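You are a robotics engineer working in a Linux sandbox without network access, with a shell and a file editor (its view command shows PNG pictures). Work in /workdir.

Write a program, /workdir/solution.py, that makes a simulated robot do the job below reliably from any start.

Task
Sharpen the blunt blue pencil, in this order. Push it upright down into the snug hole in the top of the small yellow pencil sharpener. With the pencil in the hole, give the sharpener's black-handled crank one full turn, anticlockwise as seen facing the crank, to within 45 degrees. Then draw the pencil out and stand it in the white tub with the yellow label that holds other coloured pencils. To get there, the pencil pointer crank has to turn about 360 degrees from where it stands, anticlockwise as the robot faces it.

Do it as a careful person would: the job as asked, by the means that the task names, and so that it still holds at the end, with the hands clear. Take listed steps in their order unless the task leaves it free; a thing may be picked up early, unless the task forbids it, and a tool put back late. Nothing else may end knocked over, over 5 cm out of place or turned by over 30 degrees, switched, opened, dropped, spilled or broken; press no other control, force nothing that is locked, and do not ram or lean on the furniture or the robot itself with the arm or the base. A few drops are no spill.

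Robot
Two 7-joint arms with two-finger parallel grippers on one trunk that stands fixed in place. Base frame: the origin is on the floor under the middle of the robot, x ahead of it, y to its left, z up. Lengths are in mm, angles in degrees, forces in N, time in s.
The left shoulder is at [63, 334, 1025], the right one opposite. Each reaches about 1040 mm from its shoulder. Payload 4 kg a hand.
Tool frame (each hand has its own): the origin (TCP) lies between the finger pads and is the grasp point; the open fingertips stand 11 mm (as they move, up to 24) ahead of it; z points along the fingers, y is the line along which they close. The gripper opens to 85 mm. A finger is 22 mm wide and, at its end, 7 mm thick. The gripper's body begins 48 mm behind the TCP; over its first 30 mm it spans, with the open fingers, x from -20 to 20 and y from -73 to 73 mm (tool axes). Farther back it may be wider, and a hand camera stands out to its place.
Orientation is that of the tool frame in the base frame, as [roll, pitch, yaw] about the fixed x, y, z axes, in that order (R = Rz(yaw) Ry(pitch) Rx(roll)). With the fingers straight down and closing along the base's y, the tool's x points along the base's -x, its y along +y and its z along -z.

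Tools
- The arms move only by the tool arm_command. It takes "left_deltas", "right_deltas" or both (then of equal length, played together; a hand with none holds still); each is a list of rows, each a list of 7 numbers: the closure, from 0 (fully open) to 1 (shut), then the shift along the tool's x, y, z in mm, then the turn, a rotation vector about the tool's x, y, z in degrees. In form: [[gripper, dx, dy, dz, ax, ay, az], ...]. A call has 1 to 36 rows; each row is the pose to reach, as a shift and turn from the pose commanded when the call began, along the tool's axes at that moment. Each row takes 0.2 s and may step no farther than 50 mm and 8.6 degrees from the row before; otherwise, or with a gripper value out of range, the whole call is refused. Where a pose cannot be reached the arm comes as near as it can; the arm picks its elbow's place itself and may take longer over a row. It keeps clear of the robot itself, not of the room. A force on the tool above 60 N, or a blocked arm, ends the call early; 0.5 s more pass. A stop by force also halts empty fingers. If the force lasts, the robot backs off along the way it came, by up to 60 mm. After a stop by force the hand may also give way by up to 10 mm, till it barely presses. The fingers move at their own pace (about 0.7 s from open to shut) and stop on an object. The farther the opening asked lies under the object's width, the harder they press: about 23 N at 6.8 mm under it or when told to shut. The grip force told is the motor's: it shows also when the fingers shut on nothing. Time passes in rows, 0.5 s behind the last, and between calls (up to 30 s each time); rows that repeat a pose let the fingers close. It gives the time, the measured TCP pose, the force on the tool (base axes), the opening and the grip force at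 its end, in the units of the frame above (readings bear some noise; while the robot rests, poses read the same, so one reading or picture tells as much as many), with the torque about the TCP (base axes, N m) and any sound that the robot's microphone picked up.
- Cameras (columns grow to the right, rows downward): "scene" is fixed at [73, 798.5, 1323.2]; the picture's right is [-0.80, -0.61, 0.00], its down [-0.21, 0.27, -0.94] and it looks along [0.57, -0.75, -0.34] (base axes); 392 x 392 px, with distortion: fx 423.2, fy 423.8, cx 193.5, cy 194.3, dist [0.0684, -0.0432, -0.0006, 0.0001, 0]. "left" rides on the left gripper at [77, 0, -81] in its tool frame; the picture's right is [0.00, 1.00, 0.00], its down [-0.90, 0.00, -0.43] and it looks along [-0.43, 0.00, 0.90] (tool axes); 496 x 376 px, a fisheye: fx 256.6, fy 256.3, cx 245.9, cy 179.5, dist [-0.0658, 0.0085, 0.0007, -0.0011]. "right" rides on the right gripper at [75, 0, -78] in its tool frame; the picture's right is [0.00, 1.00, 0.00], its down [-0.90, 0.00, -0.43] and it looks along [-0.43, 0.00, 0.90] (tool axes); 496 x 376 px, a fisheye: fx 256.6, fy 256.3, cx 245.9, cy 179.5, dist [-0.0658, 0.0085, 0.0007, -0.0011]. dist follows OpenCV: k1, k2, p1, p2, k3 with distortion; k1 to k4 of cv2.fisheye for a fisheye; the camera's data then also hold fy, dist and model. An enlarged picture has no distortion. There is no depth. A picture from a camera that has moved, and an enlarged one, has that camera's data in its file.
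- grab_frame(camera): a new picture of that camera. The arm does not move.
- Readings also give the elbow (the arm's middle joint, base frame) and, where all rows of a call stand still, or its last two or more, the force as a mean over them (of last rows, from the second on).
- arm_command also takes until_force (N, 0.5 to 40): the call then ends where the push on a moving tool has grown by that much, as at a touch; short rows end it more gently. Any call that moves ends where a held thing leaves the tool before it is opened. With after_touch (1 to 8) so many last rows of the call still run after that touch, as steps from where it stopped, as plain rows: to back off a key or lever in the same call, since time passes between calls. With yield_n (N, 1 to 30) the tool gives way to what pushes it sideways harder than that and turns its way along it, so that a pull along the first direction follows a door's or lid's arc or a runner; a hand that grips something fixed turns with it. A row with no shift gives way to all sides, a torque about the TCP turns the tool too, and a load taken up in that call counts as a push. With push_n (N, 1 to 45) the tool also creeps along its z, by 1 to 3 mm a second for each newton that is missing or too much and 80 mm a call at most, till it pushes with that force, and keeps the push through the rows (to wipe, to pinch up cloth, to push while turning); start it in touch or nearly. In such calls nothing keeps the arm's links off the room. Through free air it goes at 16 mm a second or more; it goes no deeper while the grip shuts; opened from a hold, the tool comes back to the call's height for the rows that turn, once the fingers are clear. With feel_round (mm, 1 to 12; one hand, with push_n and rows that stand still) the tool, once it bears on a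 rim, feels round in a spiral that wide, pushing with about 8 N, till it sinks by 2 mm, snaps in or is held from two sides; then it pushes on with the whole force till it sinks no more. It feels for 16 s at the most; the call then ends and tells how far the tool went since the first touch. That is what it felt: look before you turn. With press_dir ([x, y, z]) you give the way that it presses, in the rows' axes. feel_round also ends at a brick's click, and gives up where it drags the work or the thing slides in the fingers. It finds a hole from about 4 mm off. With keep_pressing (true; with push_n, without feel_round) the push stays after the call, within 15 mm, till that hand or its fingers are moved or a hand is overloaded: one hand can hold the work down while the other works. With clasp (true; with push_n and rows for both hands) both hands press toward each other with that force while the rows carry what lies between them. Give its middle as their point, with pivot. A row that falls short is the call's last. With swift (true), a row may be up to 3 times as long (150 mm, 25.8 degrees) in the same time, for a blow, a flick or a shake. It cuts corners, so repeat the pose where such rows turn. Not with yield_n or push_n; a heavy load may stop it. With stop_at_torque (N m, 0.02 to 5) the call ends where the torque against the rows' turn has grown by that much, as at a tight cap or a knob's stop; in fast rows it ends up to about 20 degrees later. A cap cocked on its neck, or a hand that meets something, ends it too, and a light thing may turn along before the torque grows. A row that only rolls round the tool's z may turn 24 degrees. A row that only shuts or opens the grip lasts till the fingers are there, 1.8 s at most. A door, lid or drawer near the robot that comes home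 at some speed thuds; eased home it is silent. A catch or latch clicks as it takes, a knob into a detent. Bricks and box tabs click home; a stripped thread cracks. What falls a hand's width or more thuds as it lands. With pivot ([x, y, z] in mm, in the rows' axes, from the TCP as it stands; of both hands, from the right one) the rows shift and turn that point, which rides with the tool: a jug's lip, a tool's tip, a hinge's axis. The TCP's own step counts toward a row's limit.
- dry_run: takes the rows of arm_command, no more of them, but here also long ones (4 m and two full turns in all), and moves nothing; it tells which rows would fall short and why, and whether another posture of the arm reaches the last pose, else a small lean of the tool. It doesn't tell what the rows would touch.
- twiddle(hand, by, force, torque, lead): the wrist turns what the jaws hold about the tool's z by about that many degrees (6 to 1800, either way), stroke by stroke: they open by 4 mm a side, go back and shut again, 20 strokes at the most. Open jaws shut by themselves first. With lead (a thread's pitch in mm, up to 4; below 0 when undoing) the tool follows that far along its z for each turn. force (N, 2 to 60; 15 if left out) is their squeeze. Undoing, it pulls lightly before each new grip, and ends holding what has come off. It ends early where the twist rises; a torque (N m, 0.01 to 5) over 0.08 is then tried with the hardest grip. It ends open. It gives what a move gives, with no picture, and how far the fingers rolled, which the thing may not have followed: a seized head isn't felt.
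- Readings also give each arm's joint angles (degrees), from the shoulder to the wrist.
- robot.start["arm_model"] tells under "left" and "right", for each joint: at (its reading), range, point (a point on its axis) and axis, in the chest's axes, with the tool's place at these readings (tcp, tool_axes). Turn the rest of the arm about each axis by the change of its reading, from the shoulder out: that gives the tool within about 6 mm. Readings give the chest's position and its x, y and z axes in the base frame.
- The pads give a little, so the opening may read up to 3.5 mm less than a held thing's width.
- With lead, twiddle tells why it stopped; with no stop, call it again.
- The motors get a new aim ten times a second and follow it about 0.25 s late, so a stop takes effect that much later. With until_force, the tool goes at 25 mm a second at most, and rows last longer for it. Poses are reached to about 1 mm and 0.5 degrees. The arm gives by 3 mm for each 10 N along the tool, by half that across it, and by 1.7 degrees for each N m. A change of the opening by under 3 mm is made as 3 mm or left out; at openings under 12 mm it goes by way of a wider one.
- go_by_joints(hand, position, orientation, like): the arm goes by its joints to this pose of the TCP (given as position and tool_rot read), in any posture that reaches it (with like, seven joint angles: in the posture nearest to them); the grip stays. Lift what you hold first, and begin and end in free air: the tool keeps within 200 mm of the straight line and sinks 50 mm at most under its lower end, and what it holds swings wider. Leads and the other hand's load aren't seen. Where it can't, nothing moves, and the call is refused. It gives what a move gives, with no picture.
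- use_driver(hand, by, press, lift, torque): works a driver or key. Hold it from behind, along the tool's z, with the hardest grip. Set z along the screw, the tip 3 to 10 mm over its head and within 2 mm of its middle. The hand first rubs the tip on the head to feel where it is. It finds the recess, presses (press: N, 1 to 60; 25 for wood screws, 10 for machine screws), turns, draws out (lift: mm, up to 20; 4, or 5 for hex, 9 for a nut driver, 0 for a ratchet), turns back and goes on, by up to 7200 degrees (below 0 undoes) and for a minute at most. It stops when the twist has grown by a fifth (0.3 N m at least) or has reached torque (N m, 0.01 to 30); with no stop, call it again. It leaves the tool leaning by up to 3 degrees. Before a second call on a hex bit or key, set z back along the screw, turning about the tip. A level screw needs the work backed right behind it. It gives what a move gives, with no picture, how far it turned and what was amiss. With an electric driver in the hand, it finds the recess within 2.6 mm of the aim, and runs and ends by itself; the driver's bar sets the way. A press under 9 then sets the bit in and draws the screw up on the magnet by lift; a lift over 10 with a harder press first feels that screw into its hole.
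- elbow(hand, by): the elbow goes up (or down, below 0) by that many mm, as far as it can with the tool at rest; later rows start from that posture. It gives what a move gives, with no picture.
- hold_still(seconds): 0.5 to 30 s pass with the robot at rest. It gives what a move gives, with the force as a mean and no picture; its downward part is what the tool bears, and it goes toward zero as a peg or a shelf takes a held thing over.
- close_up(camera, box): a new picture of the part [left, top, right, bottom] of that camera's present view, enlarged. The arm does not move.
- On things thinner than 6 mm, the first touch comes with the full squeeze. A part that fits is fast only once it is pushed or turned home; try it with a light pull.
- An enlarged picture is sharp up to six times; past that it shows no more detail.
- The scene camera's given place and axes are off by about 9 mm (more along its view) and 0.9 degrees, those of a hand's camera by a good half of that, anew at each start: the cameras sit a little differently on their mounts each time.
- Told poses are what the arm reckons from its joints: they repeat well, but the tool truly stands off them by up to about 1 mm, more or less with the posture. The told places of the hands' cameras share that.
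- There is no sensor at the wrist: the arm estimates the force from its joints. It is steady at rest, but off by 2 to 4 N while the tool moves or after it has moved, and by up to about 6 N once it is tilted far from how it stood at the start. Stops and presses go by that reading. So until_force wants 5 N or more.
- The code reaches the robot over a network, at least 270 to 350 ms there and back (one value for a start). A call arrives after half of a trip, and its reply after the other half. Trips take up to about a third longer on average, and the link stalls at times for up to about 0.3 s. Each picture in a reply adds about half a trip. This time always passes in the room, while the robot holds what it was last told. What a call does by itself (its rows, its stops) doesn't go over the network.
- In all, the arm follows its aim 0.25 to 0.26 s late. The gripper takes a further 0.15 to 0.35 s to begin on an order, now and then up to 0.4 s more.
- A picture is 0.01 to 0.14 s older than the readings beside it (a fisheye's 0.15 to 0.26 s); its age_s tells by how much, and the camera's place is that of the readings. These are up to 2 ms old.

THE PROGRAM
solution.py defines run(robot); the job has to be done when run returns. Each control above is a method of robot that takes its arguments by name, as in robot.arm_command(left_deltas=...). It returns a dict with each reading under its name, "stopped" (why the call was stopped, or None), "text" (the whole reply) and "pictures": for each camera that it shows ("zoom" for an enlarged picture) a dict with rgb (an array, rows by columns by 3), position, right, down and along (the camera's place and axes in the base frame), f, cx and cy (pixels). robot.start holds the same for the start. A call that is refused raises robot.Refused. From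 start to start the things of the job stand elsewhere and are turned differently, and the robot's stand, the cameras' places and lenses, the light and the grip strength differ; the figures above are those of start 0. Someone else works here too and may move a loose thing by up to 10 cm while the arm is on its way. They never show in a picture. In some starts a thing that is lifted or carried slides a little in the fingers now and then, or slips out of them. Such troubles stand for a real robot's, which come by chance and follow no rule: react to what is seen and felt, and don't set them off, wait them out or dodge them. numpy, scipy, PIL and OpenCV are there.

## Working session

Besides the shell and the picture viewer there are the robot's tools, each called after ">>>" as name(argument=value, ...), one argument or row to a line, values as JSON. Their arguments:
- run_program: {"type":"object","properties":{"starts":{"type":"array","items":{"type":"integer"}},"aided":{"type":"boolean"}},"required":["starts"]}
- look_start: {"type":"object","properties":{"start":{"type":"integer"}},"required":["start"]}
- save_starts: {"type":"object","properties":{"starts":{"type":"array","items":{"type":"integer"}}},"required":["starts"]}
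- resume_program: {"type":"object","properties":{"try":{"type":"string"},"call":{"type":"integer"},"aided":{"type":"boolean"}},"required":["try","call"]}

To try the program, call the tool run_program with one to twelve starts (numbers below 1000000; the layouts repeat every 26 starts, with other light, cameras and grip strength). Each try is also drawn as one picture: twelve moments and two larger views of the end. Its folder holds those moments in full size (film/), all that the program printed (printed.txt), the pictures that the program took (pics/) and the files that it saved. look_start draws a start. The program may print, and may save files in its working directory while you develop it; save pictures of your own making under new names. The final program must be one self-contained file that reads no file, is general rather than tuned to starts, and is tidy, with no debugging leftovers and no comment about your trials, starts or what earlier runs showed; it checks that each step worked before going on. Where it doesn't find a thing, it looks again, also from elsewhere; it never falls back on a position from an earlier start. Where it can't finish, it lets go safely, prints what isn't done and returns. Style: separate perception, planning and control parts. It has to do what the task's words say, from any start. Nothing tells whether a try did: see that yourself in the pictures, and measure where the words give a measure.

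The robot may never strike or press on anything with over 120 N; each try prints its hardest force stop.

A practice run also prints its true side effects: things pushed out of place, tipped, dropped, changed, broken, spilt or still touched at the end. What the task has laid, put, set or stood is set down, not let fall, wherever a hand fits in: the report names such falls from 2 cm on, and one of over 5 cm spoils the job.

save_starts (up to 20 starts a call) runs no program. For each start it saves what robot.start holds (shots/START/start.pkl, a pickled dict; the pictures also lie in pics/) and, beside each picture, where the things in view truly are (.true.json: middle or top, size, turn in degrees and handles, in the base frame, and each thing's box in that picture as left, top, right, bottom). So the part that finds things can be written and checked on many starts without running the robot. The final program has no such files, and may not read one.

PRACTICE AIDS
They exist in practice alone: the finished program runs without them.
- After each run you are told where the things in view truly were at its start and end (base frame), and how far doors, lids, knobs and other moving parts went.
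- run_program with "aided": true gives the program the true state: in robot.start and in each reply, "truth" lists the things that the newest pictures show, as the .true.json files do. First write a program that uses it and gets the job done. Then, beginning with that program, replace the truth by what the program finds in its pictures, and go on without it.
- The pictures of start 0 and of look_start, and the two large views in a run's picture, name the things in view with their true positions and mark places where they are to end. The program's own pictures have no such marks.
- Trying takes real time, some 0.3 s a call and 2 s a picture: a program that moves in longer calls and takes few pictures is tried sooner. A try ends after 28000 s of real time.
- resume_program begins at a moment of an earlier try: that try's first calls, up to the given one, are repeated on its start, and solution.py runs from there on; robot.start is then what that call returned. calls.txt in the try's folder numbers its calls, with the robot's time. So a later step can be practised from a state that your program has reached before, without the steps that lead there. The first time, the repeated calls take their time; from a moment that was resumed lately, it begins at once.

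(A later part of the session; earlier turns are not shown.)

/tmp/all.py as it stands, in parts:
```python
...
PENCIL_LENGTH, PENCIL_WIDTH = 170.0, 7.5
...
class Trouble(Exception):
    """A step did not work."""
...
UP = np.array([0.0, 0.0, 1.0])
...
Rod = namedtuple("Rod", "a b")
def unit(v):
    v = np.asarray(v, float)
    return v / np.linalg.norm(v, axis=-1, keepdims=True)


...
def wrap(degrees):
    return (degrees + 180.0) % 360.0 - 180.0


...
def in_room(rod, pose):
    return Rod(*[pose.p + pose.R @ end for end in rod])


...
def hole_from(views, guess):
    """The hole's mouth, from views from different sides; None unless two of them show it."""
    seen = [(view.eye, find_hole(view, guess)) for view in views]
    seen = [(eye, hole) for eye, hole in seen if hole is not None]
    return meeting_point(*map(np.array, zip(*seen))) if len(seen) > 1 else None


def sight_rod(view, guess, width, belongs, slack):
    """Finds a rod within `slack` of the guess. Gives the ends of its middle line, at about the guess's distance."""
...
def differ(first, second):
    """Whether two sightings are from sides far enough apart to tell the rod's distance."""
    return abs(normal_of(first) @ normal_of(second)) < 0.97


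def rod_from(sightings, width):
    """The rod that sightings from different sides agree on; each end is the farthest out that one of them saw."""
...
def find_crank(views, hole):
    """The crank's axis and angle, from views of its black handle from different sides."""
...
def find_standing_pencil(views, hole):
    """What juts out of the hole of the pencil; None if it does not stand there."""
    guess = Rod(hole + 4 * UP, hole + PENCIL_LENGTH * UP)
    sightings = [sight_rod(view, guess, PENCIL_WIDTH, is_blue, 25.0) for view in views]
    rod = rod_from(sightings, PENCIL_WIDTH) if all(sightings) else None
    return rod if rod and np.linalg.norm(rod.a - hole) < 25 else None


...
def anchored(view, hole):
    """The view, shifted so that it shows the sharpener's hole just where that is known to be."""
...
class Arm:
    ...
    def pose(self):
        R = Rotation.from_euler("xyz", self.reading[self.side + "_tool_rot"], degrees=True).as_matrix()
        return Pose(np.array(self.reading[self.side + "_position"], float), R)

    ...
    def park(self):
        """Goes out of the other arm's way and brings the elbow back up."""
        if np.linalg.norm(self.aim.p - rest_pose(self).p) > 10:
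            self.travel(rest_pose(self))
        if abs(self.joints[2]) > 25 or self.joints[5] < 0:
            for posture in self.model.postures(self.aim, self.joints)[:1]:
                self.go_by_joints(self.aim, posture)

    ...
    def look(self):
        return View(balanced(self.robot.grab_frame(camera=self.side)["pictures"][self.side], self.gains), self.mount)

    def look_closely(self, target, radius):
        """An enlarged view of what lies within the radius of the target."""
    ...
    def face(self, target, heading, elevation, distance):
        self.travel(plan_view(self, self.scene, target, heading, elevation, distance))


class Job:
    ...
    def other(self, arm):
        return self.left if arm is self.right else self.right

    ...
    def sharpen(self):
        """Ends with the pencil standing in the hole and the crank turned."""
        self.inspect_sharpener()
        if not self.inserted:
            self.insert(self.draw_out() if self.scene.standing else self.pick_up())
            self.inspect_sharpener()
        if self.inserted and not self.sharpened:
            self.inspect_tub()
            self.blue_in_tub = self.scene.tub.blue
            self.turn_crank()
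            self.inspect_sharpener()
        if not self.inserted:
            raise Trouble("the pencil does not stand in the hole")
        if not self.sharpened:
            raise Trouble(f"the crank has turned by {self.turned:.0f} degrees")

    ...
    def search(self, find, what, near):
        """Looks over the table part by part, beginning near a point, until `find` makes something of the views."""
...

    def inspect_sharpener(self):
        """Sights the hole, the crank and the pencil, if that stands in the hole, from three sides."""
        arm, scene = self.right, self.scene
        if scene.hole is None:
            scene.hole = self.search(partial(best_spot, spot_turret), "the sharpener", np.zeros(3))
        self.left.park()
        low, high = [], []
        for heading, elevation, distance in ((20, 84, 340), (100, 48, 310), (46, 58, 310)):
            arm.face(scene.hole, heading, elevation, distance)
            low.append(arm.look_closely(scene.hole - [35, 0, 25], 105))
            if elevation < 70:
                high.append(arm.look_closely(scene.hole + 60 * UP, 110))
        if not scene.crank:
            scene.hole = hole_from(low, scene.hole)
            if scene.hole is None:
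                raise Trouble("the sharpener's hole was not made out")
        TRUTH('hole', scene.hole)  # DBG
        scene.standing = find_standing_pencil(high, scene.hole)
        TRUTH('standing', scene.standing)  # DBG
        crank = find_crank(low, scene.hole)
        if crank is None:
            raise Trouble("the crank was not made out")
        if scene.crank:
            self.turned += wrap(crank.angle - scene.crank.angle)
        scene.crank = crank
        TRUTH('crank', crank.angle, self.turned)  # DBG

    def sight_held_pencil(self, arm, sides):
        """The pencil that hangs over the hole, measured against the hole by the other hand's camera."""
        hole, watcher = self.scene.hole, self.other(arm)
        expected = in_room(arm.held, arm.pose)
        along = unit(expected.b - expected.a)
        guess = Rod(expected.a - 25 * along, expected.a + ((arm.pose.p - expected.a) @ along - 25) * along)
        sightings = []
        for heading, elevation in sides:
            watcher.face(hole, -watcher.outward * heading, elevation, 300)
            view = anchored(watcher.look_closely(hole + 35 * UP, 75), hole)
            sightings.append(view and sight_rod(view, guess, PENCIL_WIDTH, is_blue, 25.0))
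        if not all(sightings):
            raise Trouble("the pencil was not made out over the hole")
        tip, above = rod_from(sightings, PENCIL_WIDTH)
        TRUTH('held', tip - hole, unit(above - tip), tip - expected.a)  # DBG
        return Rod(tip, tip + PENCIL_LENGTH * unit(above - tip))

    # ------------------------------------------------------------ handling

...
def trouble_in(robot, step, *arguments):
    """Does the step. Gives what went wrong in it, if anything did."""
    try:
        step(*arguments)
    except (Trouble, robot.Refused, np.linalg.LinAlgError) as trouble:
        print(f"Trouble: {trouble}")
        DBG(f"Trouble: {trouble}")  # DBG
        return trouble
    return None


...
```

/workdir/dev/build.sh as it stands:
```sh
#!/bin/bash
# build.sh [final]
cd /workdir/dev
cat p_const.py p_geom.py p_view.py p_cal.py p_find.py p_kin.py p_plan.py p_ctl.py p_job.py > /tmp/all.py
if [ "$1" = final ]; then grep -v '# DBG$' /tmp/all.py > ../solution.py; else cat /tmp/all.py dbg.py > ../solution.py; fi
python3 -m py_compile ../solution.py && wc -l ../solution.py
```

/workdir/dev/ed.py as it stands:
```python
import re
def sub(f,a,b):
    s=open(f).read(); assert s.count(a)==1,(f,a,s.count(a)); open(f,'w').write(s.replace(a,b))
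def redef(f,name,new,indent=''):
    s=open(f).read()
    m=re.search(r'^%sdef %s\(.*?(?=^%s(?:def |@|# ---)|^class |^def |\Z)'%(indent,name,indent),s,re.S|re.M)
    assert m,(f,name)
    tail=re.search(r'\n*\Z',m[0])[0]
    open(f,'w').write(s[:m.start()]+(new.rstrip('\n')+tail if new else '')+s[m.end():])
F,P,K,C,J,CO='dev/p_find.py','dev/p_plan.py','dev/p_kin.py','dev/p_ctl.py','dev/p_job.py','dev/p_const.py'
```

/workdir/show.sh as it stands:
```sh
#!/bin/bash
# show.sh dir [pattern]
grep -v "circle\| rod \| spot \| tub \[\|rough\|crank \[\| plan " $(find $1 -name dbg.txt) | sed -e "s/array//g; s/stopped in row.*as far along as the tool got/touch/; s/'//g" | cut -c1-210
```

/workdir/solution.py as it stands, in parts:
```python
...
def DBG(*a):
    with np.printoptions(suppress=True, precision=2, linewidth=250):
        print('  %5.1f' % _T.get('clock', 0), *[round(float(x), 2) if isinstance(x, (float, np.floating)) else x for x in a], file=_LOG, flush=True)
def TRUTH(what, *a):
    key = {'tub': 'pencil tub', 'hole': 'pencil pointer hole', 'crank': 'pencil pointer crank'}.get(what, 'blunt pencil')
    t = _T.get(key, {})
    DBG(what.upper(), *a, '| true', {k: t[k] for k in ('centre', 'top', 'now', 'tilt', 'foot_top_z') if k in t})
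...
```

>>> run_program(
  starts=[4,34,35,36,37,38,39,40,41,42],
  aided=true,
)

```text
start 4: the program ran to its end; ended at 827 s after 448 calls; force stops 0; side effects: none; picture: runs/024_start4/film.png
truly, at the start (base frame, mm): blunt pencil middle [750.0, 335.0, 783.0], turned 180.0 degrees; pencil pointer hole top [670.0, 0.0, 865.0], turned 180.0 degrees; pencil pointer crank middle [598.0, 0.0, 887.0], turned to 0.0 degrees (shut 0.0, open 360.0); table pencils top [698.0, -492.0, 784.0], turned -101.0 degrees
truly, at the end (base frame, mm): blunt pencil middle [699.0, -457.0, 865.0], turned 45.0 degrees; pencil pointer hole top [670.0, 0.0, 865.0], turned 180.0 degrees; pencil pointer crank middle [598.0, -1.0, 887.0], turned to 358.4 degrees (shut 0.0, open 360.0); table pencils top [698.0, -493.0, 784.0], turned -101.0 degrees; colored pencil middle [667.0, -465.0, 863.0], turned -131.0 degrees; colored pencil middle [659.0, -506.0, 861.0], turned -71.0 degrees; colored pencil middle [671.0, -524.0, 863.0], turned -41.0 degrees; colored pencil middle [740.0, -501.0, 868.0], turned 79.0 degrees; pencil tub middle [698.0, -493.0, 838.0], turned -101.0 degrees
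truly, parts that move: pencil pointer crank turns from 0 (shut) to 360 (open) degrees: 0 at the start, -1.8 to 358.4 on the way, 358.4 at the end; eyelet press lever turns from 0 (shut) to 65 (open) degrees: -0 at the start, -0 to -0 on the way, -0 at the end; eyelet press ram slides from 0 (shut) to 20 (open) mm: -0 at the start, -0 to -0 on the way, -0 at the end; seal embosser lever turns from 0 (shut) to 65 (open) degrees: -0 at the start, -0 to -0 on the way, -0 at the end
Trouble: the pencil slipped out of the fingers
Trouble: the pencil slipped out of the fingers
Trouble: the pencil slipped out of the fingers
Trouble: the pencil slipped out of the fingers
The pencil is sharpened and stands in the tub.

start 34: the program ran to its end; ended at 306 s after 170 calls; force stops 0; side effects: none; picture: runs/024_start34/film.png
truly, at the start (base frame, mm): blunt pencil middle [700.0, 335.0, 783.0], turned -180.0 degrees; pencil pointer hole top [620.0, 0.0, 865.0], turned -180.0 degrees; pencil pointer crank middle [548.0, 0.0, 887.0], turned to 0.0 degrees (shut 0.0, open 360.0); table pencils top [572.0, -284.0, 784.0], turned -30.0 degrees; colored pencil middle [536.0, -305.0, 863.0], turned -60.0 degrees; colored pencil middle [593.0, -247.0, 868.0], turned 150.0 degrees; colored pencil middle [572.0, -325.0, 861.0], turned 0.0 degrees; colored pencil middle [593.0, -320.0, 863.0], turned 30.0 degrees; pencil tub middle [572.0, -284.0, 838.0], turned -30.0 degrees; eyelet press lever middle [824.0, -61.0, 1026.0], turned to -0.0 degrees (shut 0.0, open 65.0)
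truly, at the end (base frame, mm): blunt pencil middle [553.0, -252.0, 865.0], turned 7.0 degrees; pencil pointer hole top [620.0, 0.0, 865.0], turned -180.0 degrees; pencil pointer crank middle [548.0, -2.0, 887.0], turned to 356.1 degrees (shut 0.0, open 360.0); table pencils top [572.0, -284.0, 784.0], turned -30.0 degrees; colored pencil middle [536.0, -304.0, 863.0], turned -60.0 degrees; colored pencil middle [572.0, -325.0, 861.0], turned 0.0 degrees; colored pencil middle [593.0, -320.0, 863.0], turned 30.0 degrees; colored pencil middle [593.0, -246.0, 868.0], turned 150.0 degrees; pencil tub middle [572.0, -284.0, 838.0], turned -30.0 degrees
truly, parts that move: pencil pointer crank turns from 0 (shut) to 360 (open) degrees: 0 at the start, -3.8 to 356.1 on the way, 356.1 at the end; eyelet press lever turns from 0 (shut) to 65 (open) degrees: -0 at the start, -0 to -0 on the way, -0 at the end; eyelet press ram slides from 0 (shut) to 20 (open) mm: -0 at the start, -0 to -0 on the way, -0 at the end; seal embosser lever turns from 0 (shut) to 65 (open) degrees: -0 at the start, -0 to -0 on the way, -0 at the end
The pencil is sharpened and stands in the tub.

start 35: the program ran to its end; ended at 321 s after 172 calls; force stops 0; side effects: none; picture: runs/024_start35/film.png
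truly, at the start (base frame, mm): blunt pencil middle [700.0, 335.0, 783.0], turned 180.0 degrees; pencil pointer hole top [620.0, 0.0, 865.0], turned 180.0 degrees; pencil pointer crank middle [548.0, 0.0, 887.0], turned to 0.0 degrees (shut 0.0, open 360.0); colored pencil middle [530.0, -254.0, 868.0], turned -174.0 degrees; colored pencil middle [518.0, -335.0, 863.0], turned -24.0 degrees; colored pencil middle [573.0, -314.0, 863.0], turned 66.0 degrees; colored pencil middle [559.0, -331.0, 861.0], turned 36.0 degrees; pencil tub middle [535.0, -297.0, 838.0], turned 6.0 degrees; eyelet press lever middle [824.0, -61.0, 1026.0], turned to -0.0 degrees (shut 0.0, open 65.0)
truly, at the end (base frame, mm): blunt pencil middle [498.0, -299.0, 865.0], turned 75.0 degrees; pencil pointer hole top [620.0, 0.0, 865.0], turned 180.0 degrees; pencil pointer crank middle [548.0, -3.0, 887.0], turned to 354.8 degrees (shut 0.0, open 360.0); table pencils top [535.0, -297.0, 784.0], turned 6.0 degrees; colored pencil middle [518.0, -335.0, 863.0], turned -24.0 degrees; colored pencil middle [559.0, -331.0, 861.0], turned 36.0 degrees; colored pencil middle [573.0, -314.0, 863.0], turned 66.0 degrees; colored pencil middle [530.0, -254.0, 868.0], turned -174.0 degrees; pencil tub middle [535.0, -297.0, 838.0], turned 6.0 degrees
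truly, parts that move: pencil pointer crank turns from 0 (shut) to 360 (open) degrees: 0 at the start, -5.3 to 354.8 on the way, 354.8 at the end; eyelet press lever turns from 0 (shut) to 65 (open) degrees: -0 at the start, -0 to -0 on the way, -0 at the end; eyelet press ram slides from 0 (shut) to 20 (open) mm: -0 at the start, -0 to -0 on the way, -0 at the end; seal embosser lever turns from 0 (shut) to 65 (open) degrees: -0 at the start, -0 to -0 on the way, -0 at the end
The pencil is sharpened and stands in the tub.

start 36: the program ran to its end; ended at 307 s after 170 calls; force stops 0; side effects: none; picture: runs/024_start36/film.png
truly, at the start (base frame, mm): blunt pencil middle [750.0, 285.0, 783.0], turned 180.0 degrees; pencil pointer hole top [670.0, -50.0, 865.0], turned 180.0 degrees; pencil pointer crank middle [598.0, -50.0, 887.0], turned to 0.0 degrees (shut 0.0, open 360.0); table pencils top [594.0, -281.0, 784.0], turned -88.0 degrees; colored pencil middle [557.0, -262.0, 863.0], turned -118.0 degrees; colored pencil middle [559.0, -304.0, 861.0], turned -58.0 degrees
truly, at the end (base frame, mm): blunt pencil middle [589.0, -247.0, 864.0], turned 37.0 degrees; pencil pointer hole top [670.0, -50.0, 865.0], turned 180.0 degrees; pencil pointer crank middle [598.0, -52.0, 887.0], turned to 357.3 degrees (shut 0.0, open 360.0); table pencils top [594.0, -282.0, 784.0], turned -87.0 degrees; colored pencil middle [575.0, -319.0, 863.0], turned -27.0 degrees; colored pencil middle [559.0, -304.0, 861.0], turned -58.0 degrees; colored pencil middle [557.0, -263.0, 863.0], turned -117.0 degrees; colored pencil middle [637.0, -280.0, 868.0], turned 93.0 degrees; pencil tub middle [594.0, -282.0, 838.0], turned -87.0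 degrees
truly, parts that move: pencil pointer crank turns from 0 (shut) to 360 (open) degrees: 0 at the start, -2.5 to 357.3 on the way, 357.3 at the end; eyelet press lever turns from 0 (shut) to 65 (open) degrees: -0 at the start, -0 to -0 on the way, -0 at the end; eyelet press ram slides from 0 (shut) to 20 (open) mm: -0 at the start, -0 to -0 on the way, -0 at the end; seal embosser lever turns from 0 (shut) to 65 (open) degrees: -0 at the start, -0 to -0 on the way, -0 at the end
The pencil is sharpened and stands in the tub.

start 37: the program ran to its end; ended at 320 s after 164 calls; force stops 0; side effects: none; picture: runs/024_start37/film.png
truly, at the start (base frame, mm): blunt pencil middle [750.0, 335.0, 783.0], turned 180.0 degrees; pencil pointer hole top [670.0, 0.0, 865.0], turned 180.0 degrees; pencil pointer crank middle [598.0, 0.0, 887.0], turned to 0.0 degrees (shut 0.0, open 360.0); table pencils top [600.0, -476.0, 784.0], turned 128.0 degrees
truly, at the end (base frame, mm): blunt pencil middle [565.0, -463.0, 865.0], turned 27.0 degrees; pencil pointer hole top [670.0, 0.0, 865.0], turned 180.0 degrees; pencil pointer crank middle [598.0, -1.0, 887.0], turned to 358.9 degrees (shut 0.0, open 360.0); table pencils top [600.0, -477.0, 784.0], turned 128.0 degrees; colored pencil middle [593.0, -436.0, 863.0], turned -172.0 degrees; colored pencil middle [615.0, -438.0, 861.0], turned 158.0 degrees; colored pencil middle [566.0, -504.0, 868.0], turned -52.0 degrees; colored pencil middle [641.0, -471.0, 863.0], turned 98.0 degrees; pencil tub middle [600.0, -477.0, 838.0], turned 128.0 degrees
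truly, parts that move: pencil pointer crank turns from 0 (shut) to 360 (open) degrees: 0 at the start, -1.5 to 358.9 on the way, 358.9 at the end; eyelet press lever turns from 0 (shut) to 65 (open) degrees: -0 at the start, -0 to -0 on the way, -0 at the end; eyelet press ram slides from 0 (shut) to 20 (open) mm: -0 at the start, -0 to -0 on the way, -0 at the end; seal embosser lever turns from 0 (shut) to 65 (open) degrees: -0 at the start, -0 to -0 on the way, -0 at the end
The pencil is sharpened and stands in the tub.

start 38: the program ran to its end; ended at 410 s after 233 calls; force stops 0; side effects: none; picture: runs/024_start38/film.png
truly, at the start (base frame, mm): blunt pencil middle [700.0, 285.0, 783.0], turned 180.0 degrees; pencil pointer hole top [620.0, -50.0, 865.0], turned 180.0 degrees; pencil pointer crank middle [548.0, -50.0, 887.0], turned to 0.0 degrees (shut 0.0, open 360.0); table pencils top [553.0, -364.0, 784.0], turned -71.0 degrees; colored pencil middle [512.0, -357.0, 863.0], turned -101.0 degrees
truly, at the end (base frame, mm): blunt pencil middle [538.0, -331.0, 865.0], turned -63.0 degrees; pencil pointer hole top [620.0, -50.0, 865.0], turned 180.0 degrees; pencil pointer crank middle [548.0, -50.0, 887.0], turned to 361.3 degrees (shut 0.0, open 360.0); table pencils top [552.0, -365.0, 784.0], turned -70.0 degrees; colored pencil middle [510.0, -358.0, 863.0], turned -100.0 degrees; colored pencil middle [544.0, -406.0, 863.0], turned -10.0 degrees; colored pencil middle [525.0, -397.0, 861.0], turned -40.0 degrees; colored pencil middle [592.0, -351.0, 868.0], turned 110.0 degrees; pencil tub middle [552.0, -365.0, 838.0], turned -70.0 degrees; eyelet press lever middle [824.0, -111.0, 1026.0], turned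 to -0.0 degrees (shut 0.0, open 65.0)
truly, parts that move: pencil pointer crank turns from 0 (shut) to 360 (open) degrees: 0 at the start, 0 to 361.3 on the way, 361.3 at the end; eyelet press lever turns from 0 (shut) to 65 (open) degrees: -0 at the start, -0 to -0 on the way, -0 at the end; eyelet press ram slides from 0 (shut) to 20 (open) mm: -0 at the start, -0 to -0 on the way, -0 at the end; seal embosser lever turns from 0 (shut) to 65 (open) degrees: -0 at the start, -0 to -0 on the way, -0 at the end
Trouble: the pencil slipped out of the fingers
The pencil is sharpened and stands in the tub.

start 39: the program ran to its end; ended at 407 s after 216 calls; force stops 0; side effects: none; picture: runs/024_start39/film.png
truly, at the start (base frame, mm): blunt pencil middle [750.0, 335.0, 783.0], turned 180.0 degrees; pencil pointer hole top [670.0, 0.0, 865.0], turned 180.0 degrees; pencil pointer crank middle [598.0, 0.0, 887.0], turned to 0.0 degrees (shut 0.0, open 360.0); table pencils top [661.0, -408.0, 784.0], turned -61.0 degrees; colored pencil middle [619.0, -408.0, 863.0], turned -91.0 degrees; colored pencil middle [698.0, -387.0, 868.0], turned 119.0 degrees; colored pencil middle [640.0, -444.0, 861.0], turned -31.0 degrees; pencil tub middle [661.0, -408.0, 838.0], turned -61.0 degrees; colored pencil middle [660.0, -450.0, 863.0], turned -1.0 degrees
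truly, at the end (base frame, mm): blunt pencil middle [651.0, -376.0, 865.0], turned -67.0 degrees; pencil pointer hole top [670.0, 0.0, 865.0], turned 180.0 degrees; pencil pointer crank middle [598.0, -2.0, 887.0], turned to 356.3 degrees (shut 0.0, open 360.0); table pencils top [661.0, -410.0, 784.0], turned -61.0 degrees; colored pencil middle [620.0, -409.0, 863.0], turned -91.0 degrees; colored pencil middle [640.0, -445.0, 861.0], turned -31.0 degrees; colored pencil middle [661.0, -452.0, 863.0], turned -1.0 degrees; colored pencil middle [699.0, -389.0, 868.0], turned 119.0 degrees; pencil tub middle [661.0, -410.0, 838.0], turned -61.0 degrees
truly, parts that move: pencil pointer crank turns from 0 (shut) to 360 (open) degrees: 0 at the start, -3.5 to 356.3 on the way, 356.3 at the end; eyelet press lever turns from 0 (shut) to 65 (open) degrees: -0 at the start, -0 to -0 on the way, -0 at the end; eyelet press ram slides from 0 (shut) to 20 (open) mm: -0 at the start, -0 to -0 on the way, -0 at the end; seal embosser lever turns from 0 (shut) to 65 (open) degrees: -0 at the start, -0 to -0 on the way, -0 at the end; seal embosser ram slides from 0 (shut) to 12 (open) mm: -0 at the start, -0 to -0 on the way, -0 at the end
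Trouble: the pencil slipped out of the fingers
The pencil is sharpened and stands in the tub.

start 40: the program ran to its end; ended at 499 s after 268 calls; force stops 0; side effects: none; picture: runs/024_start40/film.png
truly, at the start (base frame, mm): blunt pencil middle [700.0, 335.0, 783.0], turned 180.0 degrees; pencil pointer hole top [620.0, 0.0, 865.0], turned 180.0 degrees; pencil pointer crank middle [548.0, 0.0, 887.0], turned to 0.0 degrees (shut 0.0, open 360.0); colored pencil middle [627.0, -290.0, 863.0], turned -42.0 degrees; colored pencil middle [664.0, -217.0, 868.0], turned 168.0 degrees; colored pencil middle [668.0, -299.0, 861.0], turned 18.0 degrees; pencil tub middle [655.0, -259.0, 838.0], turned -12.0 degrees; colored pencil middle [686.0, -287.0, 863.0], turned 48.0 degrees; eyelet press lever middle [824.0, -61.0, 1026.0], turned to -0.0 degrees (shut 0.0, open 65.0)
truly, at the end (base frame, mm): blunt pencil middle [628.0, -240.0, 863.0], turned 21.0 degrees; pencil pointer hole top [620.0, 0.0, 865.0], turned 180.0 degrees; pencil pointer crank middle [548.0, 1.0, 887.0], turned to 362.2 degrees (shut 0.0, open 360.0); table pencils top [655.0, -259.0, 784.0], turned -12.0 degrees; colored pencil middle [628.0, -291.0, 863.0], turned -42.0 degrees; colored pencil middle [668.0, -299.0, 861.0], turned 18.0 degrees; colored pencil middle [686.0, -287.0, 863.0], turned 48.0 degrees; colored pencil middle [665.0, -218.0, 868.0], turned 168.0 degrees; pencil tub middle [655.0, -259.0, 838.0], turned -12.0 degrees
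truly, parts that move: pencil pointer crank turns from 0 (shut) to 360 (open) degrees: 0 at the start, 0 to 362.2 on the way, 362.2 at the end; eyelet press lever turns from 0 (shut) to 65 (open) degrees: -0 at the start, -0 to -0 on the way, -0 at the end; eyelet press ram slides from 0 (shut) to 20 (open) mm: -0 at the start, -0 to -0 on the way, -0 at the end; seal embosser lever turns from 0 (shut) to 65 (open) degrees: -0 at the start, -0 to -0 on the way, -0 at the end
Trouble: the pencil slipped out of the fingers
Trouble: the pencil slipped out of the fingers
The pencil is sharpened and stands in the tub.

start 41: the program ran to its end; ended at 330 s after 169 calls; force stops 0; side effects: none; picture: runs/024_start41/film.png
truly, at the start (base frame, mm): blunt pencil middle [750.0, 335.0, 783.0], turned 180.0 degrees; pencil pointer hole top [670.0, 0.0, 865.0], turned 180.0 degrees; pencil pointer crank middle [598.0, 0.0, 887.0], turned to 0.0 degrees (shut 0.0, open 360.0); table pencils top [578.0, -358.0, 784.0], turned -176.0 degrees; colored pencil middle [540.0, -340.0, 863.0], turned -116.0 degrees; colored pencil middle [555.0, -324.0, 861.0], turned -146.0 degrees; colored pencil middle [596.0, -321.0, 863.0], turned 154.0 degrees; colored pencil middle [581.0, -401.0, 868.0], turned 4.0 degrees; pencil tub middle [578.0, -358.0, 838.0], turned -176.0 degrees
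truly, at the end (base frame, mm): blunt pencil middle [550.0, -381.0, 865.0], turned 32.0 degrees; pencil pointer hole top [670.0, 0.0, 865.0], turned 180.0 degrees; pencil pointer crank middle [598.0, -3.0, 887.0], turned to 355.6 degrees (shut 0.0, open 360.0); table pencils top [578.0, -358.0, 784.0], turned -176.0 degrees; colored pencil middle [581.0, -401.0, 868.0], turned 4.0 degrees; colored pencil middle [540.0, -339.0, 863.0], turned -116.0 degrees; colored pencil middle [555.0, -323.0, 861.0], turned -146.0 degrees; colored pencil middle [596.0, -320.0, 863.0], turned 154.0 degrees; pencil tub middle [578.0, -358.0, 838.0], turned -176.0 degrees
truly, parts that move: pencil pointer crank turns from 0 (shut) to 360 (open) degrees: 0 at the start, -4.5 to 355.6 on the way, 355.6 at the end; eyelet press lever turns from 0 (shut) to 65 (open) degrees: -0 at the start, -0 to -0 on the way, -0 at the end; eyelet press ram slides from 0 (shut) to 20 (open) mm: -0 at the start, -0 to -0 on the way, -0 at the end; seal embosser lever turns from 0 (shut) to 65 (open) degrees: -0 at the start, -0 to -0 on the way, -0 at the end
The pencil is sharpened and stands in the tub.

start 42: the program ran to its end; ended at 369 s after 196 calls; force stops 0; side effects: none; picture: runs/024_start42/film.png
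truly, at the start (base frame, mm): blunt pencil middle [700.0, 335.0, 783.0], turned -180.0 degrees; pencil pointer hole top [620.0, 0.0, 865.0], turned -180.0 degrees; pencil pointer crank middle [548.0, 0.0, 887.0], turned to 0.0 degrees (shut 0.0, open 360.0); colored pencil middle [632.0, -152.0, 861.0], turned -85.0 degrees; colored pencil middle [639.0, -172.0, 863.0], turned -55.0 degrees; colored pencil middle [649.0, -114.0, 863.0], turned -145.0 degrees; colored pencil middle [712.0, -166.0, 868.0], turned 65.0 degrees; pencil tub middle [673.0, -148.0, 838.0], turned -115.0 degrees; eyelet press lever middle [824.0, -61.0, 1026.0], turned to -0.0 degrees (shut 0.0, open 65.0)
truly, at the end (base frame, mm): blunt pencil middle [675.0, -184.0, 865.0], turned 37.0 degrees; pencil pointer hole top [620.0, 0.0, 865.0], turned -180.0 degrees; pencil pointer crank middle [548.0, 0.0, 887.0], turned to 360.7 degrees (shut 0.0, open 360.0); table pencils top [673.0, -148.0, 784.0], turned -115.0 degrees; colored pencil middle [639.0, -172.0, 863.0], turned -55.0 degrees; colored pencil middle [632.0, -151.0, 861.0], turned -85.0 degrees; colored pencil middle [712.0, -166.0, 868.0], turned 65.0 degrees; colored pencil middle [649.0, -114.0, 863.0], turned -145.0 degrees; pencil tub middle [673.0, -148.0, 838.0], turned -115.0 degrees
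truly, parts that move: pencil pointer crank turns from 0 (shut) to 360 (open) degrees: 0 at the start, 0 to 360.7 on the way, 360.7 at the end; eyelet press lever turns from 0 (shut) to 65 (open) degrees: -0 at the start, -0 to -0 on the way, -0 at the end; eyelet press ram slides from 0 (shut) to 20 (open) mm: -0 at the start, -0 to -0 on the way, -0 at the end; seal embosser lever turns from 0 (shut) to 65 (open) degrees: -0 at the start, -0 to -0 on the way, -0 at the end; seal embosser ram slides from 0 (shut) to 12 (open) mm: -0 at the start, -0 to -0 on the way, -0 at the end
The pencil is sharpened and stands in the tub.
```

```bash
cd /workdir && python3 - <<'E'
exec(open('dev/ed.py').read())
redef(J,'inspect_sharpener','''    def inspect_sharpener(self):
        """Sights the hole, the crank and the pencil, if that stands in the hole. What is missed gets another look."""
        scene = self.scene
        for again, aside in enumerate((0, -14, 12)):
            if scene.hole is None:
                scene.hole = self.search(partial(best_spot, spot_turret), "the sharpener", np.zeros(3))
            low, high = self.views_of_sharpener(aside)
            if not scene.crank:
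                scene.hole = hole_from(low, scene.hole)
            if scene.hole is None:
                continue
            crank, standing = find_crank(low, scene.hole), find_standing_pencil(high, scene.hole)
            TRUTH('hole', scene.hole)  # DBG
            TRUTH('standing', standing)  # DBG
            if crank and (standing or again or not scene.standing):
                self.turned += wrap(crank.angle - scene.crank.angle) if scene.crank else 0.0
                scene.crank, scene.standing = crank, standing
                TRUTH('crank', crank.angle, self.turned)  # DBG
                return
        raise Trouble("the sharpener's hole and crank were not made out")

    def views_of_sharpener(self, aside):
        """Enlarged views from three sides: those of the hole and the crank, and those of what is over the hole."""
        arm, hole = self.right, self.scene.hole
        self.left.park()
        low, high = [], []
        for heading, elevation, distance in ((20, 84, 340), (100, 48, 310), (46, 58, 310)):
            arm.face(hole, heading + aside, elevation, distance)
            low.append(arm.look_closely(hole - [35, 0, 25], 105))
            if elevation < 70:
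                high.append(arm.look_closely(hole + 60 * UP, 110))
        return low, high
''','    ')
redef(J,'sight_held_pencil','''    def sight_held_pencil(self, arm, sides):
        """The pencil that hangs over the hole, measured against the hole by the other hand's camera from two sides."""
        hole, watcher = self.scene.hole, self.other(arm)
        expected = in_room(arm.held, arm.pose)
        along = unit(expected.b - expected.a)
        guess = Rod(expected.a - 25 * along, expected.a + ((arm.pose.p - expected.a) @ along - 25) * along)
        sightings = []
        for heading, elevation in (*sides, (76, 56), (28, 50), (108, 58)):
            watcher.face(hole, -watcher.outward * heading, elevation, 300)
            view = anchored(watcher.look_closely(hole + 35 * UP, 75), hole)
            seen = view and sight_rod(view, guess, PENCIL_WIDTH, is_blue, 25.0)
            sightings += [seen] if seen else []
            if any(differ(*pair) for pair in combinations(sightings, 2)):
                tip, above = rod_from(sightings, PENCIL_WIDTH)
                TRUTH('held', tip - hole, unit(above - tip), tip - expected.a)  # DBG
                return Rod(tip, tip + PENCIL_LENGTH * unit(above - tip))
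        raise Trouble("the pencil was not made out over the hole")
''','    ')
sub(J,'except (Trouble, robot.Refused, np.linalg.LinAlgError) as','except (Trouble, robot.Refused, ValueError) as')
E
cat > dev/hook_blind.py <<'E'

def _fail(name, calls):
    real, n = globals()[name], [0]
    def f(*a):
        n[0] += 1
        if n[0] in calls:
            DBG('BLIND', name, n[0])
            return None
        return real(*a)
    globals()[name] = f
_run = run
def run(robot):
    k = int(robot.start['pictures']['left']['rgb'].sum()) % 2
    _fail('hole_from', [1] if k else [])
    _fail('find_crank', [1] if k else [1, 2, 6])
    _fail('find_standing_pencil', [3, 5] if k else [4, 7])
    _fail('anchored', [1, 4, 5] if k else [1, 2, 3, 6])
    _run(robot)
E
dev/build.sh && cat dev/hook_blind.py >> solution.py; grep -v 'DBG$' /tmp/all.py | awk 'length>120'
```

```text
1388 ../solution.py
```

>>> run_program(
  starts=[43,44,45,46],
  aided=true,
)

```text
start 43: the program ran to its end; ended at 407 s after 231 calls; force stops 0; side effects: none; picture: runs/025_start43/film.png
truly, at the start (base frame, mm): blunt pencil middle [750.0, 385.0, 783.0], turned 180.0 degrees; pencil pointer hole top [670.0, 50.0, 865.0], turned 180.0 degrees; pencil pointer crank middle [598.0, 50.0, 887.0], turned to 0.0 degrees (shut 0.0, open 360.0); table pencils top [659.0, -398.0, 784.0], turned -155.0 degrees
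truly, at the end (base frame, mm): blunt pencil middle [637.0, -426.0, 865.0], turned 27.0 degrees; pencil pointer hole top [670.0, 50.0, 865.0], turned 180.0 degrees; pencil pointer crank middle [598.0, 50.0, 887.0], turned to 360.0 degrees (shut 0.0, open 360.0); table pencils top [660.0, -397.0, 784.0], turned -155.0 degrees; colored pencil middle [618.0, -393.0, 863.0], turned -95.0 degrees; colored pencil middle [626.0, -373.0, 861.0], turned -125.0 degrees; colored pencil middle [664.0, -356.0, 863.0], turned 175.0 degrees; colored pencil middle [678.0, -436.0, 868.0], turned 25.0 degrees; pencil tub middle [660.0, -397.0, 838.0], turned -155.0 degrees
truly, parts that move: pencil pointer crank turns from 0 (shut) to 360 (open) degrees: 0 at the start, 0 to 360 on the way, 360 at the end; eyelet press lever turns from 0 (shut) to 65 (open) degrees: -0 at the start, -0 to -0 on the way, -0 at the end; eyelet press ram slides from 0 (shut) to 20 (open) mm: -0 at the start, -0 to -0 on the way, -0 at the end; seal embosser lever turns from 0 (shut) to 65 (open) degrees: -0 at the start, -0 to -0 on the way, -0 at the end
The pencil is sharpened and stands in the tub.

start 44: the program ran to its end; ended at 419 s after 228 calls; force stops 0; side effects: none; picture: runs/025_start44/film.png
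truly, at the start (base frame, mm): blunt pencil middle [750.0, 335.0, 783.0], turned 180.0 degrees; pencil pointer hole top [670.0, 0.0, 865.0], turned 180.0 degrees; pencil pointer crank middle [598.0, 0.0, 887.0], turned to 0.0 degrees (shut 0.0, open 360.0); table pencils top [733.0, -500.0, 784.0], turned -17.0 degrees
truly, at the end (base frame, mm): blunt pencil middle [705.0, -479.0, 865.0], turned 14.0 degrees; pencil pointer hole top [670.0, 0.0, 865.0], turned 180.0 degrees; pencil pointer crank middle [598.0, -1.0, 887.0], turned to 358.2 degrees (shut 0.0, open 360.0); table pencils top [734.0, -500.0, 784.0], turned -17.0 degrees; colored pencil middle [747.0, -459.0, 868.0], turned 163.0 degrees; colored pencil middle [704.0, -528.0, 863.0], turned -47.0 degrees; colored pencil middle [744.0, -540.0, 861.0], turned 13.0 degrees; pencil tub middle [734.0, -500.0, 838.0], turned -17.0 degrees; colored pencil middle [763.0, -531.0, 863.0], turned 43.0 degrees
truly, parts that move: pencil pointer crank turns from 0 (shut) to 360 (open) degrees: 0 at the start, -1.8 to 358.2 on the way, 358.2 at the end; eyelet press lever turns from 0 (shut) to 65 (open) degrees: -0 at the start, -0 to -0 on the way, -0 at the end; eyelet press ram slides from 0 (shut) to 20 (open) mm: -0 at the start, -0 to -0 on the way, -0 at the end; seal embosser lever turns from 0 (shut) to 65 (open) degrees: -0 at the start, -0 to -0 on the way, -0 at the end
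The pencil is sharpened and stands in the tub.

start 45: the program ran to its end; ended at 417 s after 236 calls; force stops 0; side effects: none; picture: runs/025_start45/film.png
truly, at the start (base frame, mm): blunt pencil middle [750.0, 335.0, 783.0], turned -180.0 degrees; pencil pointer hole top [670.0, 0.0, 865.0], turned -180.0 degrees; pencil pointer crank middle [598.0, 0.0, 887.0], turned to 0.0 degrees (shut 0.0, open 360.0); table pencils top [584.0, -434.0, 784.0], turned 168.0 degrees; colored pencil middle [553.0, -406.0, 863.0], turned -132.0 degrees; colored pencil middle [572.0, -394.0, 861.0], turned -163.0 degrees; colored pencil middle [612.0, -403.0, 863.0], turned 138.0 degrees; colored pencil middle [575.0, -476.0, 868.0], turned -13.0 degrees; pencil tub middle [584.0, -434.0, 838.0], turned 168.0 degrees
truly, at the end (base frame, mm): blunt pencil middle [549.0, -445.0, 864.0], turned -80.0 degrees; pencil pointer hole top [670.0, 0.0, 865.0], turned -180.0 degrees; pencil pointer crank middle [598.0, -1.0, 887.0], turned to 357.8 degrees (shut 0.0, open 360.0); table pencils top [584.0, -434.0, 784.0], turned 167.0 degrees; colored pencil middle [553.0, -406.0, 863.0], turned -133.0 degrees; colored pencil middle [571.0, -395.0, 861.0], turned -163.0 degrees; colored pencil middle [612.0, -404.0, 863.0], turned 137.0 degrees; colored pencil middle [575.0, -476.0, 868.0], turned -13.0 degrees; pencil tub middle [584.0, -434.0, 838.0], turned 167.0 degrees
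truly, parts that move: pencil pointer crank turns from 0 (shut) to 360 (open) degrees: 0 at the start, -1.9 to 357.8 on the way, 357.8 at the end; eyelet press lever turns from 0 (shut) to 65 (open) degrees: -0 at the start, -0 to -0 on the way, -0 at the end; eyelet press ram slides from 0 (shut) to 20 (open) mm: -0 at the start, -0 to -0 on the way, -0 at the end; seal embosser lever turns from 0 (shut) to 65 (open) degrees: -0 at the start, -0 to -0 on the way, -0 at the end
The pencil is sharpened and stands in the tub.

start 46: the program ran to its end; ended at 496 s after 272 calls; force stops 0; side effects: none; picture: runs/025_start46/film.png
truly, at the start (base frame, mm): blunt pencil middle [750.0, 385.0, 783.0], turned 180.0 degrees; pencil pointer hole top [670.0, 50.0, 865.0], turned 180.0 degrees; pencil pointer crank middle [598.0, 50.0, 887.0], turned to 0.0 degrees (shut 0.0, open 360.0); table pencils top [684.0, -182.0, 784.0], turned 123.0 degrees; colored pencil middle [648.0, -206.0, 868.0], turned -57.0 degrees
truly, at the end (base frame, mm): blunt pencil middle [653.0, -165.0, 865.0], turned -107.0 degrees; pencil pointer hole top [670.0, 50.0, 865.0], turned 180.0 degrees; pencil pointer crank middle [598.0, 49.0, 887.0], turned to 359.0 degrees (shut 0.0, open 360.0); table pencils top [685.0, -182.0, 784.0], turned 123.0 degrees; colored pencil middle [649.0, -205.0, 868.0], turned -57.0 degrees; colored pencil middle [727.0, -180.0, 863.0], turned 93.0 degrees; colored pencil middle [683.0, -140.0, 863.0], turned -177.0 degrees; pencil tub middle [685.0, -182.0, 838.0], turned 123.0 degrees; colored pencil middle [704.0, -145.0, 861.0], turned 153.0 degrees
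truly, parts that move: pencil pointer crank turns from 0 (shut) to 360 (open) degrees: 0 at the start, -1.4 to 359 on the way, 359 at the end; eyelet press lever turns from 0 (shut) to 65 (open) degrees: -0 at the start, -0 to -0 on the way, -0 at the end; eyelet press ram slides from 0 (shut) to 20 (open) mm: -0 at the start, -0 to -0 on the way, -0 at the end; seal embosser lever turns from 0 (shut) to 65 (open) degrees: -0 at the start, -0 to -0 on the way, -0 at the end
Trouble: the pencil slipped out of the fingers
The pencil is sharpened and stands in the tub.
```

```bash
cd /workdir; for s in 43 44; do ./show.sh runs/025_start$s | grep "BLIND\|HELD\|HOLE\|CRANK\|STANDING\|DEPTH\|JOINTS [lr]" | cut -c1-150; echo; done; dev/build.sh final; grep -n "DBG\|TRUTH\|WRAP\|open(\|truth" solution.py; python3 - <<'E'
import ast,re
src=open('/workdir/solution.py').read(); t=ast.parse(src)
names=[n.name for n in ast.walk(t) if isinstance(n,(ast.FunctionDef,ast.ClassDef))]
names+=[x.id for n in t.body if isinstance(n,ast.Assign) for tg in n.targets for x in ast.walk(tg) if isinstance(x,ast.Name)]
names+=[a.asname or a.name for n in t.body if isinstance(n,(ast.Import,ast.ImportFrom)) for a in n.names]
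print('unused:',[n for n in names if len(re.findall(r'\b%s\b'%re.escape(n),src))<2])
print(max(map(len,src.splitlines())), re.findall(r'\n{4,}',src), repr(src[-60:]))
E
```

```text
   20.5 JOINTS left [26.5  2.3 37.5 94.2 -6.9 59.7 13. ] [-8.15  2.76  0.82 93.53 -4.43 59.05 10.38]
   45.8 JOINTS right [48.1  2.8 61.1 94.9 -9.2 59.6 15.6] [-9.48  2.81 -0.72 93.5  -4.28 59.02 10.19]
   76.2 BLIND hole_from 1
   81.3 JOINTS right [-36.    3.9 -29.2  93.   -1.4  58.6   7.8] [-9.48  2.81 -0.72 93.5  -4.28 59.02 10.19]
  110.8 BLIND find_crank 1
  110.8 HOLE [669.9   50.2  905.29] | true {top: [670.0, 50.0, 865.0]}
  110.8 STANDING None | true {centre: [750.0, 385.0, 783.0], tilt: 90, foot_top_z: [780.0, 787.0]}
  124.3 HOLE [670.4   50.13 904.79] | true {top: [670.0, 50.0, 865.0]}
  124.3 STANDING None | true {centre: [750.0, 385.0, 783.0], tilt: 90, foot_top_z: [780.0, 787.0]}
  124.3 CRANK 0.1 0.0 | true {centre: [598.0, 50.0, 887.0], now: 0.0}
  187.7 BLIND anchored 1
  195.4 HELD [-0.89  0.97 31.83] [ 0.01 -0.    1.  ] [-0.39  0.46 -0.65] | true {centre: [670.0, 50.0, 1023.0], tilt: 0, foot_top_z: [938.0, 1108.0]}
  201.1 BLIND anchored 4
  205.5 BLIND anchored 5
  213.4 HELD [ 0.26 -0.49 18.8 ] [-0. -0.  1.] [ 0.54 -1.16  0.38] | true {centre: [670.0, 50.0, 1009.0], tilt: 0, foot_top_z: [924.0, 1094.0]}
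  222.9 DEPTH 39.62 | true {centre: [670.0, 50.0, 950.0], tilt: 0, foot_top_z: [865.0, 1035.0]}
  249.2 BLIND find_standing_pencil 3
  249.2 HOLE [670.4   50.13 904.79] | true {top: [670.0, 50.0, 865.0]}
  249.2 STANDING None | true {centre: [672.0, 45.0, 950.0], tilt: 4, foot_top_z: [865.0, 1035.0]}
  265.8 HOLE [670.4   50.13 904.79] | true {top: [670.0, 50.0, 865.0]}
  265.8 STANDING Rod(a=([671.64,  47.53, 914.74]), b=([ 675.62,   40.82, 1033.93])) | true {centre: [672.0, 45.0, 950.0], tilt: 4, foot_top_z: [865.0,
  265.8 CRANK 0.19 0.09 | true {centre: [598.0, 50.0, 887.0], now: 0.0}
  332.6 BLIND find_standing_pencil 5
  332.6 HOLE [670.4   50.13 904.79] | true {top: [670.0, 50.0, 865.0]}
  332.6 STANDING None | true {centre: [672.0, 45.0, 950.0], tilt: 4, foot_top_z: [865.0, 1035.0]}
  347.8 HOLE [670.4   50.13 904.79] | true {top: [670.0, 50.0, 865.0]}
  347.8 STANDING Rod(a=([671.64,  47.64, 914.64]), b=([ 675.65,   41.04, 1033.83])) | true {centre: [672.0, 45.0, 950.0], tilt: 4, foot_top_z: [865.0,
  347.8 CRANK 0.21 360.12 | true {centre: [598.0, 50.0, 887.0], now: 360.0}

   21.8 JOINTS left [27.   2.2 38.  94.5 -7.  59.3 12.8] [-7.94  2.74  1.02 93.59 -4.44 59.01 10.39]
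   74.6 BLIND hole_from 1
  106.0 BLIND find_crank 1
  106.0 HOLE [669.52  -2.79 905.05] | true {top: [670.0, 0.0, 865.0]}
  106.0 STANDING None | true {centre: [750.0, 335.0, 783.0], tilt: 90, foot_top_z: [780.0, 787.0]}
  120.2 HOLE [670.12  -2.99 905.5 ] | true {top: [670.0, 0.0, 865.0]}
  120.2 STANDING None | true {centre: [750.0, 335.0, 783.0], tilt: 90, foot_top_z: [780.0, 787.0]}
  120.2 CRANK 0.42 0.0 | true {centre: [598.0, 0.0, 887.0], now: 0.0}
  185.7 BLIND anchored 1
  194.0 HELD [ 0.81 -3.16 31.87] [0.01 0.   1.  ] [ 0.58 -3.11 -0.25] | true {centre: [671.0, -3.0, 1021.0], tilt: 0, foot_top_z: [936.0, 1106.0]}
  200.0 BLIND anchored 4
  204.5 BLIND anchored 5
  213.2 HELD [ 0.22  0.94 16.43] [-0.   -0.01  1.  ] [-0.13  0.56 -1.01] | true {centre: [670.0, 0.0, 1007.0], tilt: 0, foot_top_z: [922.0, 1092.0]}
  222.7 DEPTH 40.99 | true {centre: [669.0, 0.0, 950.0], tilt: 0, foot_top_z: [865.0, 1035.0]}
  250.5 BLIND find_standing_pencil 3
  250.5 HOLE [670.12  -2.99 905.5 ] | true {top: [670.0, 0.0, 865.0]}
  250.5 STANDING None | true {centre: [669.0, 0.0, 950.0], tilt: 0, foot_top_z: [865.0, 1035.0]}
  267.3 HOLE [670.12  -2.99 905.5 ] | true {top: [670.0, 0.0, 865.0]}
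  267.3 STANDING Rod(a=([669.38,  -1.21, 911.67]), b=([ 669.8 ,   -1.49, 1033.93])) | true {centre: [669.0, 0.0, 950.0], tilt: 0, foot_top_z: [865.0, 
  267.3 CRANK 0.49 0.07 | true {centre: [598.0, 0.0, 887.0], now: 0.0}
  337.8 BLIND find_standing_pencil 5
  337.8 HOLE [670.12  -2.99 905.5 ] | true {top: [670.0, 0.0, 865.0]}
  337.8 STANDING None | true {centre: [669.0, 0.0, 950.0], tilt: 0, foot_top_z: [865.0, 1035.0]}
  354.2 HOLE [670.12  -2.99 905.5 ] | true {top: [670.0, 0.0, 865.0]}
  354.2 STANDING Rod(a=([669.42,  -1.35, 911.81]), b=([ 669.84,   -1.59, 1034.  ])) | true {centre: [669.0, 0.0, 950.0], tilt: 0, foot_top_z: [865.0, 
  354.2 CRANK -1.45 358.13 | true {centre: [598.0, -1.0, 887.0], now: 358.2}

1324 ../solution.py
unused: []
120 [] 'arpening the pencil and \'}standing the pencil in the tub.")\n'
```

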